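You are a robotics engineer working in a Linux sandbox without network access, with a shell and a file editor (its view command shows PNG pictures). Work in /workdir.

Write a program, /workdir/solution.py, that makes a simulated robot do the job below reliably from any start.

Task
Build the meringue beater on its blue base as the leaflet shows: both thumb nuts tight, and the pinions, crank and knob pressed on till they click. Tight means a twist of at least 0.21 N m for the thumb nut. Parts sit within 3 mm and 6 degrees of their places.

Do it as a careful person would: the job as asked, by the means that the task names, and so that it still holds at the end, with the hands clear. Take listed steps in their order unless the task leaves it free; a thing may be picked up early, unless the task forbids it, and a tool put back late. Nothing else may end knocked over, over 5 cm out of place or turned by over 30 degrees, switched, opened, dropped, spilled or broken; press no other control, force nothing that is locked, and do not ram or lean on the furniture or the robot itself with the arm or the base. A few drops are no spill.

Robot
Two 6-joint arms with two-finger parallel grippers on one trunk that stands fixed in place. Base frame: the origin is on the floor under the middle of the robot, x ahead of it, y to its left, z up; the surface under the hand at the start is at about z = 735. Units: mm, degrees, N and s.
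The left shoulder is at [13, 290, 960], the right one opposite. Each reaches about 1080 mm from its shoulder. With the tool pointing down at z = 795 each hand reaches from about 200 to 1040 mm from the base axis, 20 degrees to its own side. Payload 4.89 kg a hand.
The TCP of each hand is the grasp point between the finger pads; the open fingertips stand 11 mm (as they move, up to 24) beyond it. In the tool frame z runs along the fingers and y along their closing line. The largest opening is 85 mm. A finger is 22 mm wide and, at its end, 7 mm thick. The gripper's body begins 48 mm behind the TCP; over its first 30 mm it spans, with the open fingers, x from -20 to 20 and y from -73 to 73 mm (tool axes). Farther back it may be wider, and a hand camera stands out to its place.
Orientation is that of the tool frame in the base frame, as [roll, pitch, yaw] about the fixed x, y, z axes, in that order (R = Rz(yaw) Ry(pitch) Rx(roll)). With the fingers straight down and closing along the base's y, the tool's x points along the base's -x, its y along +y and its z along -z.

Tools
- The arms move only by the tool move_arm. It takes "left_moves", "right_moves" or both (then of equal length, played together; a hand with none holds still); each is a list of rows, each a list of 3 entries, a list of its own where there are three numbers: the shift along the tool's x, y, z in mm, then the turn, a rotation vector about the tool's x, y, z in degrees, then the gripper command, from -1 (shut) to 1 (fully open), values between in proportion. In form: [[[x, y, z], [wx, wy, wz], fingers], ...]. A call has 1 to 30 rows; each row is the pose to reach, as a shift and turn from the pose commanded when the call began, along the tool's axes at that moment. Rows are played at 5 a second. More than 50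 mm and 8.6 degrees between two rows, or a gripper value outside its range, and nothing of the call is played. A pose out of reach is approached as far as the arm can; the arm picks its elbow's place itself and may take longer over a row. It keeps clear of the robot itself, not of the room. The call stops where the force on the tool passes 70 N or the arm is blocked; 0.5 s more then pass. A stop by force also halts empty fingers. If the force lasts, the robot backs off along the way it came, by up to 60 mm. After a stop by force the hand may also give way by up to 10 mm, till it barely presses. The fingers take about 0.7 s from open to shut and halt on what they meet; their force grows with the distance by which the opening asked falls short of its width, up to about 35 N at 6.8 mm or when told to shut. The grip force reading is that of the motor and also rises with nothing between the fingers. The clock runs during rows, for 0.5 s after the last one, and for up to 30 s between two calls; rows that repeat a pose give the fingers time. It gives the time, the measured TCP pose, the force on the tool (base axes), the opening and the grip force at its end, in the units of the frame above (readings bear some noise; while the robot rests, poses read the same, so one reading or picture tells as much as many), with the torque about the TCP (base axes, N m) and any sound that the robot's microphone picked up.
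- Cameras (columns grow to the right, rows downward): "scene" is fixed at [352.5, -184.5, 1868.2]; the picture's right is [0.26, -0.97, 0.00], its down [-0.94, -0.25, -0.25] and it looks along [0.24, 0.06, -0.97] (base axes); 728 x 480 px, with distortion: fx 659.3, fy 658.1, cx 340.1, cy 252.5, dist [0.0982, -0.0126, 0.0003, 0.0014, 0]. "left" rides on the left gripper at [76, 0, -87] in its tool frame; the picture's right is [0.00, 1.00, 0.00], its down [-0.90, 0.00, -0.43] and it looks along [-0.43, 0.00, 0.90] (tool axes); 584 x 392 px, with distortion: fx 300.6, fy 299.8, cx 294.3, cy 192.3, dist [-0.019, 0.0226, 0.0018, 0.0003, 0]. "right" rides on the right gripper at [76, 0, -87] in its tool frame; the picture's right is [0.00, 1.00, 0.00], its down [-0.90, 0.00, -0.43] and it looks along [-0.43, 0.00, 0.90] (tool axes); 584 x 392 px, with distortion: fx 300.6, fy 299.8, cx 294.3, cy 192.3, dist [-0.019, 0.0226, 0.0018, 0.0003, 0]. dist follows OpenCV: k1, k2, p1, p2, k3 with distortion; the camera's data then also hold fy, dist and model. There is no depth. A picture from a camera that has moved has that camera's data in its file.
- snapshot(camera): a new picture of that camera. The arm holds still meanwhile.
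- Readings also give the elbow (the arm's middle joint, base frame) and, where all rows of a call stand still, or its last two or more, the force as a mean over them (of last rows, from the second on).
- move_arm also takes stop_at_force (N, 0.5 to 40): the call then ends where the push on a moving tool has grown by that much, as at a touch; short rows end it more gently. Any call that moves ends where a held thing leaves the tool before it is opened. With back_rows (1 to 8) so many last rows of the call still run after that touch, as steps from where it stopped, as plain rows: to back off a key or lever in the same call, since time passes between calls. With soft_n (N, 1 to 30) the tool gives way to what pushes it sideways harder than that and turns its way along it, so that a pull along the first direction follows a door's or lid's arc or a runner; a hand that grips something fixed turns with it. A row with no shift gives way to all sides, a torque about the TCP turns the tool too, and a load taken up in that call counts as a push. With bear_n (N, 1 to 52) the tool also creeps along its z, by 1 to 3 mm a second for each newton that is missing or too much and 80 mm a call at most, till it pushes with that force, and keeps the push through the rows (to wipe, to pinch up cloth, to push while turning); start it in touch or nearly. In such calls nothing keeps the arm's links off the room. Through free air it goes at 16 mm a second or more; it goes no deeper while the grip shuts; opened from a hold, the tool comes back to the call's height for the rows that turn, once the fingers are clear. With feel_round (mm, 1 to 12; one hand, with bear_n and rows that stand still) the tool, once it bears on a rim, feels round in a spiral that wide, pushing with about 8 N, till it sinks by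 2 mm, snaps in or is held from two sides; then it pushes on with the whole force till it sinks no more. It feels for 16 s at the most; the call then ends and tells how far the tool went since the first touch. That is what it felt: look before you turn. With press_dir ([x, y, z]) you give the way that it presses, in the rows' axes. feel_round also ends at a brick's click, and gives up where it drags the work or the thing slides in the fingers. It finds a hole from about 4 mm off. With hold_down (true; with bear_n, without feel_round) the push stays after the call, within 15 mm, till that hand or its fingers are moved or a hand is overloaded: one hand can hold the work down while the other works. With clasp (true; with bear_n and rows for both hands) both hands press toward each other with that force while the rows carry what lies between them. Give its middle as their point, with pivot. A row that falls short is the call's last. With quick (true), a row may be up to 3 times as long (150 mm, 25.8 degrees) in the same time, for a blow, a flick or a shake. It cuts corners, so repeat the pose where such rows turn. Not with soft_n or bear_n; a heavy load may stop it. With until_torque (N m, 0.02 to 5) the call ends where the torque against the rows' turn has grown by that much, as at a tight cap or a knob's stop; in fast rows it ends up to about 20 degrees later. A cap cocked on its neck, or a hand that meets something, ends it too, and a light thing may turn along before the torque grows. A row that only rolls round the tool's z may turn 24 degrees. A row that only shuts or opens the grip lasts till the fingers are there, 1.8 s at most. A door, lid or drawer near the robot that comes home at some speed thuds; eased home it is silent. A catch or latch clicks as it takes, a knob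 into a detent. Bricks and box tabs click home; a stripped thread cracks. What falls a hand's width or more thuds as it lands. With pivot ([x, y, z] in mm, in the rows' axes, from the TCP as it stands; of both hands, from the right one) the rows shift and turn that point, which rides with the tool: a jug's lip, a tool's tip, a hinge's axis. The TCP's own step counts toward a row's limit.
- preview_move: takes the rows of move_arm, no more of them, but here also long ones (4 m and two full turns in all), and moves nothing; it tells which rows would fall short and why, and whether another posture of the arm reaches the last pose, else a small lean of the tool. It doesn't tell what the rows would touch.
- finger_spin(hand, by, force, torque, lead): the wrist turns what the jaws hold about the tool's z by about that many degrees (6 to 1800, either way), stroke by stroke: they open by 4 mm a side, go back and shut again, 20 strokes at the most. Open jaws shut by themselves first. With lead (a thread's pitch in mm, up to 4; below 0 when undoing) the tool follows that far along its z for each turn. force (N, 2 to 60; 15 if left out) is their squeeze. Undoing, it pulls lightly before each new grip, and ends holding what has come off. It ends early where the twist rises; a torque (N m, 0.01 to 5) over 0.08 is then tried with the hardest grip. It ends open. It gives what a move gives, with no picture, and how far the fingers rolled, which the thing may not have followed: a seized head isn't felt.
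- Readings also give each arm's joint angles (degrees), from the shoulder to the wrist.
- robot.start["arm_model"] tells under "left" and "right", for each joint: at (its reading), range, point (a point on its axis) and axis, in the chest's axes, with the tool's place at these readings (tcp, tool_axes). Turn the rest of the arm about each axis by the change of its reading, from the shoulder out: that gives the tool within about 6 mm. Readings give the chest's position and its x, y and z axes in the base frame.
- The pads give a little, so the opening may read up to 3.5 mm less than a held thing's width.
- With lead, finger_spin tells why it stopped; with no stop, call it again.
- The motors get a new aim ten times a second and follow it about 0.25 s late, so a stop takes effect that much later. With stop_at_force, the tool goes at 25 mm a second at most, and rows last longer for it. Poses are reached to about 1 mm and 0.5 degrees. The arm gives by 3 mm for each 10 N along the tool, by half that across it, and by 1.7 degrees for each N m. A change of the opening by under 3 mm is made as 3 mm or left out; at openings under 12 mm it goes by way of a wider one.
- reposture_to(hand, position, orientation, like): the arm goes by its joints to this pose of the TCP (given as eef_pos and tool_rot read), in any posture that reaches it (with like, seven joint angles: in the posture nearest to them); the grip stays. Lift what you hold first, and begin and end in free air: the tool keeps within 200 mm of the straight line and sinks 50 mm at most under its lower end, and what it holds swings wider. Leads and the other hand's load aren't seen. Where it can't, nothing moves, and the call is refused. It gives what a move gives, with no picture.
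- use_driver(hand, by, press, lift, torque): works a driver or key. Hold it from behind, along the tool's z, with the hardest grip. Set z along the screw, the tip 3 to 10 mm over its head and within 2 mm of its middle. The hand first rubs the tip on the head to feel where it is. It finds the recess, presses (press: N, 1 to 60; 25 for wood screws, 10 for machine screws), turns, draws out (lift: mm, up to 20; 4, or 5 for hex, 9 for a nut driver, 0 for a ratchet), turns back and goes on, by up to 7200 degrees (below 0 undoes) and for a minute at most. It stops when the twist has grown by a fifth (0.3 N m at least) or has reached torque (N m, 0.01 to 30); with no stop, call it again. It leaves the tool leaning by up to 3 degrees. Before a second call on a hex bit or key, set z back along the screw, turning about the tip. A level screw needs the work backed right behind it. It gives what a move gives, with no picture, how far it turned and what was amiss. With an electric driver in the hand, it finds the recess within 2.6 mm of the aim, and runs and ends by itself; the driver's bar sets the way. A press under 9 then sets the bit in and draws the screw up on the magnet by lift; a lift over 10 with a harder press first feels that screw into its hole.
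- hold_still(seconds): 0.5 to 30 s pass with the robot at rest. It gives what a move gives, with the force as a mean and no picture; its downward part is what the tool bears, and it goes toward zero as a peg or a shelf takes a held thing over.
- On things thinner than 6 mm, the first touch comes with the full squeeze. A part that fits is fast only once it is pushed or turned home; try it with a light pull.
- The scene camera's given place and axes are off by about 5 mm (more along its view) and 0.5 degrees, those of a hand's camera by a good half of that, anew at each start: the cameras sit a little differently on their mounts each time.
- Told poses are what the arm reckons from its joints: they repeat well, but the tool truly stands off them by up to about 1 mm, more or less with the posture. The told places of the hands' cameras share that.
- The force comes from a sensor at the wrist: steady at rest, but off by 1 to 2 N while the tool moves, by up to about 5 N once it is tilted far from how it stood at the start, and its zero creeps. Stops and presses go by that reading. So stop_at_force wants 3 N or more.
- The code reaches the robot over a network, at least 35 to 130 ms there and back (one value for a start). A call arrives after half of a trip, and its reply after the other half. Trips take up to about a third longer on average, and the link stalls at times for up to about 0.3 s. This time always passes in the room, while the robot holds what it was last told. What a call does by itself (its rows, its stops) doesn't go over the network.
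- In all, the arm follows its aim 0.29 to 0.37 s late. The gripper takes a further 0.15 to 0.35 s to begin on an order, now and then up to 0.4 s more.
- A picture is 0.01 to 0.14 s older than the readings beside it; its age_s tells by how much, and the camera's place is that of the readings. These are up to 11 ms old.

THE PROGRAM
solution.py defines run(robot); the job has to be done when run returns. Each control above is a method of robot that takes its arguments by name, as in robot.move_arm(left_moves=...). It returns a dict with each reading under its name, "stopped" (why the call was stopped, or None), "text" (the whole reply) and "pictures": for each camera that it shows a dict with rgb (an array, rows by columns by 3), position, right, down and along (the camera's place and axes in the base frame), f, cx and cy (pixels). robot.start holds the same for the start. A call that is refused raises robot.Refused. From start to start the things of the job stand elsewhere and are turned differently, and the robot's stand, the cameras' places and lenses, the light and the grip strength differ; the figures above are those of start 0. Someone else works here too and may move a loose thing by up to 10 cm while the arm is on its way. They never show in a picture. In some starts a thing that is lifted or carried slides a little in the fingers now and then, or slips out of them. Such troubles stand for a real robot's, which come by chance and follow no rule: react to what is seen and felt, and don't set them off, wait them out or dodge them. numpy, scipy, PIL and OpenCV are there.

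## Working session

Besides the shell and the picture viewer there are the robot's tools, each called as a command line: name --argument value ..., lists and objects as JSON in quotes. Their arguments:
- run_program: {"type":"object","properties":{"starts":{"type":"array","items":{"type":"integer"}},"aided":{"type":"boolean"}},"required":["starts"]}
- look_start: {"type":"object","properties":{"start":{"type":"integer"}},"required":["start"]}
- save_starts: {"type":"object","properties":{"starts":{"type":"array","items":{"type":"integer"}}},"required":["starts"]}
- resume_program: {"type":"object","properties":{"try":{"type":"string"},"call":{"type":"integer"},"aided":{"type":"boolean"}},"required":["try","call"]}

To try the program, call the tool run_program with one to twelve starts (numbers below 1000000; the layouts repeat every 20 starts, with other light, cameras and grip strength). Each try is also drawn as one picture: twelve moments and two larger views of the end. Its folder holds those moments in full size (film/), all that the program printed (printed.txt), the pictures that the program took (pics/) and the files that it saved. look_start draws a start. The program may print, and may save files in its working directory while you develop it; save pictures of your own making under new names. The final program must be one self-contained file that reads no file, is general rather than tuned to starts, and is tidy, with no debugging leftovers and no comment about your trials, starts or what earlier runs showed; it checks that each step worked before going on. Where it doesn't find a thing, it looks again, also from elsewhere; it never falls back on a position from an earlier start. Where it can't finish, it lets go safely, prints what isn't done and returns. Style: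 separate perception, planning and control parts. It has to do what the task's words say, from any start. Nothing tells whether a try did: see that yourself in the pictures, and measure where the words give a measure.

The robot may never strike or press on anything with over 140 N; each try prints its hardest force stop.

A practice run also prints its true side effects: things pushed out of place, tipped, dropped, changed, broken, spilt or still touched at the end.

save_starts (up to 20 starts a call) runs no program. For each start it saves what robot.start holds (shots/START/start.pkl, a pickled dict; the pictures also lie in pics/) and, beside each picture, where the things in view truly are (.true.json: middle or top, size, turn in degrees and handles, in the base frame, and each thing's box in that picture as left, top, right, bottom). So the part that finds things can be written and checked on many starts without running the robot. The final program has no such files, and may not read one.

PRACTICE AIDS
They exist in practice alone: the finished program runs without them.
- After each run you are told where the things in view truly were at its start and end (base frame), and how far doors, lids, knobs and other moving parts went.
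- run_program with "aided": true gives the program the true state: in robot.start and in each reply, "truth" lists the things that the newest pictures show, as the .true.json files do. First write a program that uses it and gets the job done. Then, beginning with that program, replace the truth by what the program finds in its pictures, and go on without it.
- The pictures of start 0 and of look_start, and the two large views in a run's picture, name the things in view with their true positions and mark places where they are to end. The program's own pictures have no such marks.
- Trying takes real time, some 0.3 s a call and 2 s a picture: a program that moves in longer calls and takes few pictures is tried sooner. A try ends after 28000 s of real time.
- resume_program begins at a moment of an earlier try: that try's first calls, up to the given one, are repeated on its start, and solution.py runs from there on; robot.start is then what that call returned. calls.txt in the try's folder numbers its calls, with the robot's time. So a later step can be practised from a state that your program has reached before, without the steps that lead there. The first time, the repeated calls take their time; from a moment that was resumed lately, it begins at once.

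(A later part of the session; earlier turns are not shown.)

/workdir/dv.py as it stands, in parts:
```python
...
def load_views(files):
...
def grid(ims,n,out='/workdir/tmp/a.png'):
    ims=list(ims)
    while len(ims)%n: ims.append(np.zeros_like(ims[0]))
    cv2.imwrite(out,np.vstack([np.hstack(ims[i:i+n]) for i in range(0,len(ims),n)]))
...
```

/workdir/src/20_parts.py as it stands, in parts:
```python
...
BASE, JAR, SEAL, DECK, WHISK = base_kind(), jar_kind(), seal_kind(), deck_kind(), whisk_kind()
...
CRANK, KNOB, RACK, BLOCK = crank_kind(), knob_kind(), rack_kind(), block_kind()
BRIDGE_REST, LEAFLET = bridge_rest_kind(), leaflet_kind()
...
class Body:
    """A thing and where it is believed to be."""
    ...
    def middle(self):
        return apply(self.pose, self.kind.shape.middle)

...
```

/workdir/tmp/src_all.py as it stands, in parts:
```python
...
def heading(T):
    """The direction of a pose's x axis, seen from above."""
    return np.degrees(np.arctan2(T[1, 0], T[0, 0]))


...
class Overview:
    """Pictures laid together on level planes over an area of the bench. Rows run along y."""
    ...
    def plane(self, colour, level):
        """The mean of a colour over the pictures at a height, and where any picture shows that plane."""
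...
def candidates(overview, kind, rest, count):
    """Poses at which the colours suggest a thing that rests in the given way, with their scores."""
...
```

```bash
cd /workdir && cat > s3.py <<'EOF'
from dv import *
V=load_views([f'runs/004_start0/{n}.pkl' for n in ('left0','left1','right0','right1')]); O=Overview(V)
for k,r in ((WHISK,1),(RACK,0),(LEAFLET,0),(KNOB,0)): print(k.name,[(round(s,2),*Body(k,T).middle[:2].round(),round(heading(T))) for s,T in candidates(O,k,k.rests[r],4)].__repr__().replace('np.float64',''))
f=lambda c,l:O.plane(c,l)[0]
ims=[np.clip(np.dstack([x]*3).transpose(1,0,2)[::-1,::-1][40:,110:-90]*255,0,255).astype(np.uint8) for x in (f('white',20),f('foreign',4),f('wood',13)*.5+.5)]
grid(ims,3)
EOF
python3 s3.py
```

```text
whisk [(0.49, (521.0), (-629.0), 166), (0.48, (517.0), (179.0), 68), (0.47, (653.0), (299.0), -91), (0.47, (823.0), (-185.0), 93)]
rack [(0.59, (979.0), (-683.0), 105), (0.58, (949.0), (-663.0), 0), (0.58, (709.0), (-683.0), 105), (0.57, (679.0), (-663.0), 0)]
leaflet [(0.52, (681.0), (-555.0), 0), (0.52, (681.0), (-703.0), 180), (0.51, (795.0), (-555.0), 0), (0.51, (795.0), (-703.0), 180)]
knob [(0.87, (715.0), (447.0), 0), (0.86, (715.0), (447.0), -12), (0.7, (671.0), (203.0), 67), (0.66, (669.0), (201.0), -106)]
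```

View /workdir/tmp/a.png

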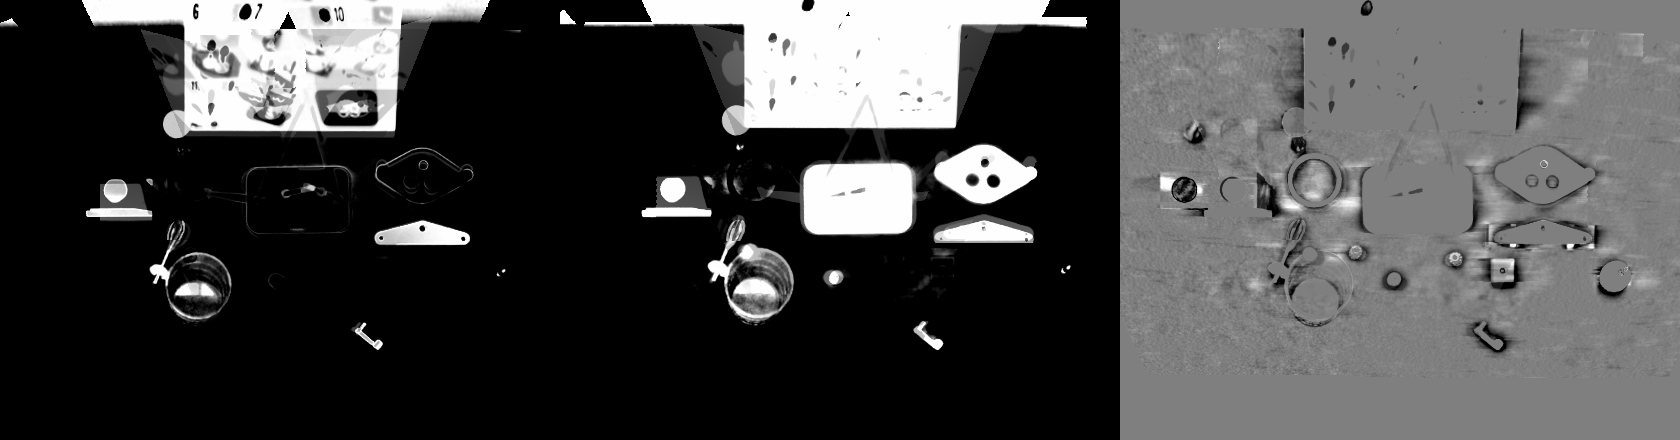

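```bash
cd /workdir && ls -la . src && wc -l src/*
```

```text
.:
total 212
drwxr-xr-x 10 agent agent  4096 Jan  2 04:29 .
drwxr-xr-x 22 root  root   4096 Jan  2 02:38 ..
drwxr-xr-x  2 agent agent  4096 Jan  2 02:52 __pycache__
-rw-r--r--  1 agent agent   697 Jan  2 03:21 build.py
-rw-r--r--  1 agent agent  1473 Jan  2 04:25 c1.py
-rw-r--r--  1 agent agent   787 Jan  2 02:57 crop.py
-rw-r--r--  1 agent agent  1150 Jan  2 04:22 d1.py
-rw-r--r--  1 agent agent   366 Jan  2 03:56 d2.py
-rw-r--r--  1 agent agent   920 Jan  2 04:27 d3.py
-rw-r--r--  1 agent agent  2423 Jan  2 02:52 devlib.py
-rw-r--r--  1 agent agent  2091 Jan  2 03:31 dims.py
-rw-r--r--  1 agent agent  2403 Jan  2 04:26 dv.py
-rw-r--r--  1 agent agent  2053 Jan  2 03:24 e1.py
-rw-r--r--  1 agent agent  1554 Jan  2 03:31 e2.py
-rw-r--r--  1 agent agent  2318 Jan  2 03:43 e3.py
-rw-r--r--  1 agent agent   627 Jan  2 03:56 e4.py
-rw-r--r--  1 agent agent  1115 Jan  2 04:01 e5.py
-rw-r--r--  1 agent agent  3981 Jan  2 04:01 exp_lib.py
-rw-r--r--  1 agent agent   920 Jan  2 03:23 lay.py
-rw-r--r--  1 agent agent  3365 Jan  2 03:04 m1.py
-rw-r--r--  1 agent agent  1456 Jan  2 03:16 m2.py
-rw-r--r--  1 agent agent  1064 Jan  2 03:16 m3.py
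-rw-r--r--  1 agent agent  1770 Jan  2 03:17 m4.py
-rw-r--r--  1 agent agent  1577 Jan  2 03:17 m5.py
-rw-r--r--  1 agent agent  2571 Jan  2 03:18 m6.py
-rw-r--r--  1 agent agent  8376 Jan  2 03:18 meas.py
-rw-r--r--  1 agent agent   401 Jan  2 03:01 ortho_dev.py
drwxr-xr-x  2 agent agent  4096 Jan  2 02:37 pics
drwxr-xr-x 25 agent agent  4096 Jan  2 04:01 runs
-rw-r--r--  1 agent agent   636 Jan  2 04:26 s1.py
-rw-r--r--  1 agent agent  1291 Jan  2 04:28 s2.py
-rw-r--r--  1 agent agent   527 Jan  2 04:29 s3.py
drwxr-xr-x 22 agent agent  4096 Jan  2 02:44 shots
-rw-r--r--  1 agent agent 38396 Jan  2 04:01 solution.py
drwxr-xr-x  2 agent agent  4096 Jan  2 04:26 src
drwxr-xr-x  3 agent agent  4096 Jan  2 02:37 start0
drwxr-xr-x  2 agent agent  4096 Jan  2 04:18 state
-rw-r--r--  1 agent agent  1084 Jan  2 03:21 t1.py
drwxr-xr-x  2 agent agent  4096 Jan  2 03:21 tmp
-rw-r--r--  1 agent agent   356 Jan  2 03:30 v.py

src:
total 84
drwxr-xr-x  2 agent agent  4096 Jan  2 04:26 .
drwxr-xr-x 10 agent agent  4096 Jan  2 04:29 ..
-rw-r--r--  1 agent agent   374 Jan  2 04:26 00_head.py
-rw-r--r--  1 agent agent  8739 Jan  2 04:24 10_geometry.py
-rw-r--r--  1 agent agent 10118 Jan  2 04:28 20_parts.py
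-rw-r--r--  1 agent agent 12177 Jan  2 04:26 30_vision.py
-rw-r--r--  1 agent agent  9121 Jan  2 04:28 35_survey.py
-rw-r--r--  1 agent agent 10390 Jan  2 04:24 40_planning.py
-rw-r--r--  1 agent agent  5887 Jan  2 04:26 45_moves.py
-rw-r--r--  1 agent agent  2220 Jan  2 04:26 50_control.py
   11 src/00_head.py
  223 src/10_geometry.py
  222 src/20_parts.py
  225 src/30_vision.py
  178 src/35_survey.py
  189 src/40_planning.py
  128 src/45_moves.py
   49 src/50_control.py
 1225 total
```

```bash
cd /workdir && cat src/00_head.py src/10_geometry.py src/20_parts.py
```

```text
"""Builds the meringue beater on its base, in the order of the leaflet."""

from dataclasses import dataclass, field
from functools import cached_property, lru_cache
from itertools import product

import cv2
import numpy as np
from scipy.ndimage import label, median_filter, minimum_filter1d
from scipy.spatial import ConvexHull
from scipy.spatial.transform import Rotation
# ----------------------------------------------------------------------------
# Geometry: poses are 4 x 4 matrices, lengths are mm, angles are degrees
# ----------------------------------------------------------------------------

UP = np.array([0.0, 0.0, 1.0])


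def pose(position=(0, 0, 0), rotation=None):
    T = np.eye(4)
    T[:3, 3] = position
    if rotation is not None:
        T[:3, :3] = rotation
    return T


def turn(x=0.0, y=0.0, z=0.0):
    """The pose that turns by a rotation vector."""
    return pose(rotation=cv2.Rodrigues(np.radians([float(x), float(y), float(z)]))[0])


def shift(x=0.0, y=0.0, z=0.0):
    return pose((x, y, z))


def inverse(T):
    return pose(-T[:3, :3].T @ T[:3, 3], T[:3, :3].T)


def apply(T, points):
    return np.asarray(points, float) @ T[:3, :3].T + T[:3, 3]


def rotation_vector(T):
    return Rotation.from_matrix(T[:3, :3]).as_rotvec(degrees=True)


def heading(T):
    """The direction of a pose's x axis, seen from above."""
    return np.degrees(np.arctan2(T[1, 0], T[0, 0]))


def tilt(T):
    """The angle between a pose's z axis and the vertical."""
    return np.degrees(np.arccos(np.clip(T[2, 2], -1, 1)))


def wrap(angle, period=360.0):
    return (angle + period / 2) % period - period / 2


def norm(v):
    return np.linalg.norm(v, axis=-1)


def unit(v):
    return v / (norm(v)[..., None] + 1e-12)


def about(point, T):
    """The motion T, carried out about the given point."""
    return shift(*point) @ T @ shift(*-np.asarray(point, float))


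def blend(A, B, t):
    """The pose at fraction t of the straight way from A to B."""
    T = A @ turn(*(t * rotation_vector(inverse(A) @ B)))
    T[:3, 3] = (1 - t) * A[:3, 3] + t * B[:3, 3]
    return T


def circle(x, y, radius, count=72):
    a = np.linspace(0, 2 * np.pi, count, endpoint=False)
    return np.c_[x + radius * np.cos(a), y + radius * np.sin(a)]


def rectangle(x0, y0, x1, y1):
    return np.array([(x0, y0), (x1, y0), (x1, y1), (x0, y1)], float)


def hull(*circles):
    """The convex outline round circles given as (x, y, radius)."""
    points = np.vstack([circle(*c) for c in circles])
    return points[ConvexHull(points).vertices]


def resample(outline, spacing):
    """Evenly spaced points of a closed, anticlockwise outline, and its directions there."""
    closed = np.vstack([outline, outline[:1]])
    sides = np.diff(closed, axis=0)
    run = np.r_[0, np.cumsum(norm(sides))]
    count = max(int(round(run[-1] / spacing)), 12)
    at = (np.arange(count) + 0.5) * run[-1] / count
    side = np.searchsorted(run, at) - 1
    along = unit(sides[side])
    return closed[side] + along * (at - run[side])[:, None], along


class Field:
    """The signed distance to a flat figure, tabulated on a grid."""

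    def __init__(self, outline, holes=()):
        self.cell = max(0.2, np.ptp(outline, axis=0).max() / 600)
        self.corner = outline.min(0) - 6
        self.size = np.ceil((outline.max(0) + 6 - self.corner) / self.cell).astype(int)
        inside = np.zeros(self.size[::-1], np.uint8)
        for figure, value in [(outline, 1)] + [(hole, 0) for hole in holes]:
            grid = np.round((figure - self.corner) / self.cell * 16).astype(np.int32)
            cv2.fillPoly(inside, [grid], value, shift=4)
        outward = cv2.distanceTransform(1 - inside, cv2.DIST_L2, 5)
        inward = cv2.distanceTransform(inside, cv2.DIST_L2, 5)
        self.table = (outward - np.maximum(inward - 1, 0)) * self.cell

    def __call__(self, u, v):
        u, v = (u - self.corner[0]) / self.cell, (v - self.corner[1]) / self.cell
        i, j = np.clip(u, 0, self.size[0] - 1), np.clip(v, 0, self.size[1] - 1)
        du, dv = np.abs(u - i) * self.cell, np.abs(v - j) * self.cell
        near = self.table[(j + 0.5).astype(int), (i + 0.5).astype(int)]
        return np.where(du + dv > 0, np.hypot(du, dv) + near * np.where(du * dv > 0, 0.6, 1.0), near)


class Shape:
    """A solid made of turned and of extruded pieces, with the edges that a camera sees of it."""

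    def __init__(self, spacing=2.0):
        self.spacing = spacing
        self.pieces = []
        self.cones = []
        self.points = np.zeros((0, 3))
        self.tangents = np.zeros((0, 3))
        self.skin = np.zeros((0, 3))

    def line(self, outline, z, spacing=None):
        """Adds a closed, level edge."""
        flat, along = resample(outline, spacing or self.spacing)
        self.points = np.vstack([self.points, np.c_[flat, np.full(len(flat), z)]])
        self.tangents = np.vstack([self.tangents, np.c_[along, np.zeros(len(flat))]])
        return self

    def upright(self, x, y, z0, z1):
        """Adds a vertical edge."""
        z = np.arange(z0 + self.spacing / 2, z1, self.spacing)
        self.points = np.vstack([self.points, np.c_[np.full(len(z), x), np.full(len(z), y), z]])
        self.tangents = np.vstack([self.tangents, np.tile(UP, (len(z), 1))])
        return self

    def turned(self, profile, rims=(), sides=True, x=0.0, y=0.0, solid=True):
        """Adds a body of revolution. profile: (radius, z) corners, from the bottom round the
        outside to the top; rims: which of them show as circles; sides: whether its flanks show."""
        profile = np.array(profile, float)
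        if solid:
            mirrored = profile.copy()
            mirrored[profile[:, 0] == 0, 0] = -5
            self.pieces.append((Field(mirrored), (x, y), None))
        for r, z in profile[list(rims)]:
            self.line(circle(x, y, r), z)
        for (r0, z0), (r1, z1) in zip(profile[:-1], profile[1:]):
            if sides and z1 - z0 >= 2.5:
                self.cones.append((x, y, r0, z0, r1, z1))
            for t in np.linspace(0, 1, int(np.hypot(r1 - r0, z1 - z0) / 6) + 2):
                r, z = r0 + t * (r1 - r0), z0 + t * (z1 - z0)
                ring = circle(x, y, r, int(r) + 4)
                self.skin = np.vstack([self.skin, np.c_[ring, np.full(len(ring), z)]])
        return self

    def extruded(self, outline, z0, z1, holes=(), edges=True, corners=False):
        """Adds a plate with round holes (x, y, radius)."""
        self.pieces.append((Field(outline, [circle(*hole) for hole in holes]), None, (z0, z1)))
        for z in (z0, z1) if edges else ():
            for figure in [outline] + [circle(*hole) for hole in holes]:
                self.line(figure, z)
        for x, y in outline if corners else ():
            self.upright(x, y, z0, z1)
        rim = np.vstack([resample(outline, 6.0)[0], outline[:4]])
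        for z in np.linspace(z0, z1, int((z1 - z0) / 6) + 2):
            self.skin = np.vstack([self.skin, np.c_[rim, np.full(len(rim), z)]])
        return self

    @cached_property
    def bounds(self):
        return self.skin.min(0), self.skin.max(0)

    @cached_property
    def corners(self):
        return np.array(list(product(*np.transpose(self.bounds))))

    @cached_property
    def middle(self):
        return (self.bounds[0] + self.bounds[1]) / 2

    def distance(self, points, reach=np.inf):
        """The signed distance of points; beyond the given reach, only a lower bound of it."""
        low, high = self.bounds
        result = norm(np.maximum(np.maximum(low - points, points - high), 0))
        near = result <= reach
        x, y, z = points[near].T
        best = np.full(len(x), np.inf)
        for field, axis, span in self.pieces:
            if axis is not None:
                d = field(np.hypot(x - axis[0], y - axis[1]), z)
            else:
                flat, high = field(x, y), np.maximum(span[0] - z, z - span[1])
                d = np.where((flat > 0) & (high > 0), np.hypot(flat, high), np.maximum(flat, high))
            best = np.minimum(best, d)
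        result[near] = best
        return result

    def edges(self, eye):
        """Points and directions of all edges and silhouettes, for an eye in the shape's frame."""
        points, tangents = [self.points], [self.tangents]
        for x, y, r0, z0, r1, z1 in self.cones:
            dx, dy = eye[0] - x, eye[1] - y
            cosine = (r0 + (r1 - r0) / (z1 - z0) * (eye[2] - z0)) / max(np.hypot(dx, dy), 1e-6)
            if abs(cosine) >= 0.98:
                continue
            count = max(int((z1 - z0) / self.spacing), 1)
            t = ((np.arange(count) + 0.5) / count)[:, None]
            for sign in (-1, 1):
                a = np.arctan2(dy, dx) + sign * np.arccos(cosine)
                low = np.array([x + r0 * np.cos(a), y + r0 * np.sin(a), z0])
                high = np.array([x + r1 * np.cos(a), y + r1 * np.sin(a), z1])
                points.append(low + t * (high - low))
                tangents.append(np.tile(unit(high - low), (count, 1)))
        return np.vstack(points), np.vstack(tangents)
# ----------------------------------------------------------------------------
# The things of the job. A part's frame has its origin under its axis, with z
# up, x along the line of the posts and y toward the back as it sits in the
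# finished beater.
# ----------------------------------------------------------------------------

BENCH_Z = 735.0
POST_X = 82.0
WHISK_X, WHISK_Y = 21.0, -12.0
GEAR_Y = 19.7
CRANK_THROW = 48.0
RACK_HOLE_X = 34.0
PAD_WIDTH, PAD_LENGTH, PAD_THICKNESS = 22.0, 37.5, 7.5
FULL_OPENING = 85.2


def fingertip(opening):
    """How far the fingertips stand beyond the TCP."""
    return float(np.interp(opening, [0, 10, 21, 32, 43, 54, 64, 75, 85.3],
                           [24.1, 24.4, 24.2, 23.4, 22.1, 20.2, 17.8, 14.6, 10.9]))


@dataclass(eq=False)
class Grip:
    """A way to hold a part."""
    held: np.ndarray        # the part's pose in the tool frame
    width: float
    opening: float          # of the jaws on the way in and out
    lean: float             # of the tool, from the part's axis
    risk: float


def grips(point, width, depths, closing=90.0, room=16.0, flips=(0,), risk=0.0):
    """Grips on a point of a part. depths: for each lean, how far the point lies inside the fingertips."""
    result = []
    for flip, (lean, depth) in product(flips, depths.items()):
        for signed in sorted({lean, -lean}):
            tool = shift(*point) @ turn(z=closing - 90 + flip) @ turn(y=180 + signed)
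            tool = tool @ shift(z=depth - fingertip(width))
            result.append(Grip(inverse(tool), width, min(width + room, FULL_OPENING), lean, risk))
    return result


@dataclass(eq=False)
class Rest:
    """A way in which a part stays on the bench."""
    pose: np.ndarray        # above a point of the bench
    level: float            # the height at which its colour shows
    period: float = 360.0   # it looks the same after this turn; 0 where it is round
    risk: float = None      # of setting it down this way; None where that is never done


@dataclass(eq=False)
class Kind:
    name: str
    shape: Shape
    colour: str
    rests: list
    count: int = 1
    round: bool = False
    grips: list = field(default_factory=list)


def lying(shape, roll):
    """The pose in which a shape rests on the bench once it is turned by `roll`."""
    x, y, _ = apply(roll, shape.middle)
    return shift(-x, -y, -apply(roll, shape.skin)[:, 2].min()) @ roll


def teeth(count, root, tip):
    middle = (root + tip) / 2
    tooth = np.array([(root, -1.58), (middle, -1.58), (tip, -0.8), (tip, 0.8), (middle, 1.58), (root, 1.58)])
    return np.vstack([tooth @ turn(z=360 * k / count)[:2, :2].T for k in range(count)])


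def base_kind():
    shape = Shape(3.0).extruded(hull(*[(i * 80, j * 40, 26) for i in (1, -1) for j in (1, -1)]), 3, 14.8)
    shape.turned([(52.4, 14.8), (55, 14.8), (55, 20.6), (52.4, 20.6)], rims=(1, 2, 3), sides=False)
    for x in (POST_X, -POST_X):
        shape.turned([(0, 14.8), (10, 14.8), (9, 20.7), (6.9, 20.7), (6.9, 132), (3.9, 132), (3.9, 186.8),
                      (2.8, 188), (0, 188)], rims=(1, 2, 4, 6), x=x)
    return Kind('base', shape, 'blue', [Rest(pose(), 14, 180)])


def jar_kind():
    shape = Shape(3.0).turned([(0, 0), (49.5, 0), (50, 112), (47.5, 112), (47, 4), (0, 4)], sides=False)
    for z, radius in ((30.6, 49.5), (55.6, 49.5), (81.7, 49.5), (110.5, 49.5)):
        shape.line(circle(0, 0, radius), z)
    return Kind('jar', shape, 'glass', [Rest(pose(), 110.5, 0, 0)], round=True,
                grips=grips((0, 48.1, 100), 4, {0: 14, 15: 14, 30: 14}, room=22, flips=(0, 180)))


def seal_kind():
    shape = Shape(2.5).turned([(45.5, 7), (50.5, 7), (50.5, 0), (53, 0), (53, 12), (45.5, 12)],
                              rims=(0, 3, 4, 5))
    return Kind('seal', shape, 'red', [Rest(pose(), 11, 0, 0)], round=True,
                grips=grips((0, 48.6, 9), 8.8, {0: 6.5, 15: 4.5}, room=13, flips=(0, 180)))


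def deck_kind():
    outline = hull((POST_X, 0, 13), (-POST_X, 0, 13), (0, 0, 56.5))
    shape = Shape(2.5).extruded(outline, 0, 8, [(x, WHISK_Y, 17.5) for x in (WHISK_X, -WHISK_X)])
    for x in (POST_X, -POST_X):
        shape.turned([(5.7, 8), (10.5, 8), (10.5, 34), (5.7, 34)], rims=(1, 2, 3), x=x)
    shape.turned([(5.2, 8), (8.3, 8), (8.3, 18), (5.2, 18)], rims=(1, 2, 3), y=GEAR_Y)
    return Kind('deck', shape, 'blue', [Rest(pose(), 7, risk=0)],
                grips=grips((0, WHISK_Y, 4), 14.5, {0: 2.5}, closing=0, room=9, flips=(0, 180))
                + grips((0, GEAR_Y, 14), 16.6, {0: 4.5, 20: 1}, flips=(0, 180), risk=6))


def whisk_kind():
    shape = Shape(1.5).turned([(0, 0), (6, 1), (13, 14), (15, 27), (13.7, 39), (3, 68), (0, 68)], sides=False)
    shape.turned([(0, 68), (2.5, 68), (2.5, 107.5), (15.3, 107.5), (16.6, 109), (16.6, 115.5), (20.1, 115.5),
                  (20.1, 118.3), (7, 118.3), (7, 123.3), (4, 123.3), (4, 138.6), (2.8, 140), (0, 140)],
                 rims=(3, 6, 7, 8, 9, 11))
    return Kind('whisk', shape, 'white', [Rest(pose(), 117, 0, 2), Rest(lying(shape, turn(y=86.7)), 20, risk=1)],
                2, True, grips((0, 0, 132), 8, {0: 7, 15: 6, 30: 3.8, 42: 1.9})
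                + grips((0, 0, 88), 5, {87: 12, 107: 11}, risk=1))


def pinion_kind():
    shape = Shape(0.8).extruded(teeth(11, 7.7, 12.35), 0, 10, [(0, 0, 4.7)])
    shape.turned([(4.7, 10), (8, 10), (8, 16), (4.7, 16)], rims=(2, 3))
    return Kind('pinion', shape, 'yellow', [Rest(pose(), 9, 360 / 11, 0)], 2, True,
                grips((0, 0, 9), 21, {0: 7, 15: 4.5, 30: 2}))


def gear_kind():
    holes = [(x, y, 4.25) for x, y in circle(0, 0, 15.47, 6)]
    shape = Shape(1.2).extruded(teeth(30, 25.25, 29.2), 15.6, 24.2, holes)
    shape.turned([(0, 0), (4, 0), (4, 15.6), (0, 15.6)])
    shape.turned([(0, 24.2), (5.5, 24.2), (5.5, 41.6), (3.53, 42.6), (3.53, 55), (2.5, 56), (0, 56)], rims=(1, 2, 4))
    return Kind('gear', shape, 'red', [Rest(pose(), 23, 60, 4)], round=True,
                grips=grips((0, 0, 35), 11, {0: 8.5, 15: 6, 30: 3.8}))


def bridge_kind():
    outline = hull((POST_X, 0, 12.1), (-POST_X, 0, 12.1), (0, GEAR_Y, 15.8))
    shape = Shape(2.0).extruded(outline, 0, 6, [(POST_X, 0, 5.75), (-POST_X, 0, 5.75), (0, GEAR_Y, 6.4)])
    return Kind('bridge', shape, 'grey', [Rest(shift(z=16), 21), Rest(pose(), 5, risk=0)],
                grips=grips((0, 11.7, 3), 47.6, {0: 5, 15: 3}, flips=(0, 180))
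                + grips((0, 11.7, 3), 47.6, {0: 1.8}, flips=(0, 180), risk=2))


def nut_kind():
    shape = Shape(1.0).turned([(3.9, 0), (7, 0), (7, 6), (13.8, 6), (13.8, 15.2), (13, 16), (3.9, 16)], rims=(3, 4, 6))
    return Kind('nut', shape, 'dark', [Rest(pose(), 15, 0, 0)], 2, True,
                grips((0, 0, 11), 27.6, {0: 8, 15: 6, 30: 4}))


def crank_kind():
    shape = Shape(1.0).turned([(4.4, 0), (10, 0), (10, 19), (8.6, 20), (0, 20)], rims=(0, 1, 2))
    shape.extruded(rectangle(8.7, -5.1, CRANK_THROW - 6.2, 5.1), 0, 7.8)
    shape.turned([(0, 0), (8, 0), (8, 9), (2.4, 9), (2.4, 26), (0, 26)], rims=(1, 2, 4), x=CRANK_THROW)
    sides = [Rest(lying(shape, turn(x=90 * s) @ turn(z=-2.4 * s)), 10, risk=1) for s in (1, -1)]
    return Kind('crank', shape, 'grey', sides + [Rest(pose(), 7, risk=0)],
                grips=grips((0, 0, 11), 20, {0: 8.5, 15: 6}, flips=(0, 180))
                + grips((0, 0, 13.6), 20, {40: 0}, closing=0, room=12, flips=(0, 180), risk=1)
                + grips((0, 0, 20), 20, {90: 7.5}, closing=0, room=12, flips=(0, 180), risk=1))


def knob_kind():
    shape = Shape(1.0).turned([(3, 0), (8.3, 0), (8, 5.8), (11.65, 18), (12.5, 25), (10.5, 32.1), (5, 35.3), (0, 36)],
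                              rims=(0, 1, 5))
    return Kind('knob', shape, 'wood', [Rest(lying(shape, turn(y=81.5)), 13, risk=1), Rest(pose(), 25, 0, 3)],
                round=True, grips=grips((0, 0, 24), 25, {0: 12, 20: 9, 40: 4.6, 55: 6.5, 82: 10, 105: 7}))


def rack_kind():
    shape = Shape(4.0).extruded(rectangle(-67.5, -38, 67.5, 38), 0, 7)
    shape.extruded(rectangle(-67.5, -26, 67.5, 26), 122, 130, [(x, 0, 17.7) for x in (RACK_HOLE_X, -RACK_HOLE_X)])
    for x in (-67.5, 60.5):
        shape.extruded(rectangle(x, -26, x + 7, 26), 7, 122, edges=False, corners=True)
    return Kind('rack', shape, 'grey', [Rest(pose(), 6, 180)])


def block_kind():
    shape = Shape(2.0).extruded(rectangle(-23, -23, 23, 23), 0, 18, [(0, 0, 4.5)])
    return Kind('block', shape, 'wood', [Rest(pose(), 17, 90)])


def bridge_rest_kind():
    shape = Shape(3.0).extruded(rectangle(-104, -15, 104, 27), 0, 5)
    for x in (-61, 49):
        shape.extruded(rectangle(x, -15, x + 12, 27), 5, 16)
    return Kind('bridge rest', shape, 'wood', [Rest(pose(), 4)])


def leaflet_kind():
    shape = Shape(8.0).extruded(rectangle(-210.5, 0, 210.5, 300), -3, 0)
    return Kind('leaflet', shape, 'foreign', [Rest(shift(z=4.5) @ turn(x=60), 4)])


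BASE, JAR, SEAL, DECK, WHISK = base_kind(), jar_kind(), seal_kind(), deck_kind(), whisk_kind()
PINION, GEAR, BRIDGE, NUT = pinion_kind(), gear_kind(), bridge_kind(), nut_kind()
CRANK, KNOB, RACK, BLOCK = crank_kind(), knob_kind(), rack_kind(), block_kind()
BRIDGE_REST, LEAFLET = bridge_rest_kind(), leaflet_kind()


@dataclass(eq=False)
class Body:
    """A thing and where it is believed to be."""
    kind: Kind
    pose: np.ndarray
    built_in: bool = False

    @property
    def middle(self):
        return apply(self.pose, self.kind.shape.middle)

    def distance(self, points, reach=np.inf):
        return self.kind.shape.distance(apply(inverse(self.pose), points), reach)


def finger_blocks(opening):
    """The corners, in the tool frame, of convex blocks that make up the fingers."""
    y, tip = opening / 2, fingertip(opening)
    pad = rectangle(y, tip - PAD_LENGTH, y + PAD_THICKNESS, tip)
    bone = rectangle(y + 6, tip - 40, y + 14, tip - 6)
    links = [(y - 1, tip - 42), (y + 14, tip - 37), (y + 34, tip - 45), (y / 2 + 54, -66), (y / 2 - 1, -66)]
    return [np.array([(x, side * u, v) for u, v in outline for x in (-half, half)])
            for outline, half in ((pad, PAD_WIDTH / 2), (bone, 8), (links, 19)) for side in (1, -1)]
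```

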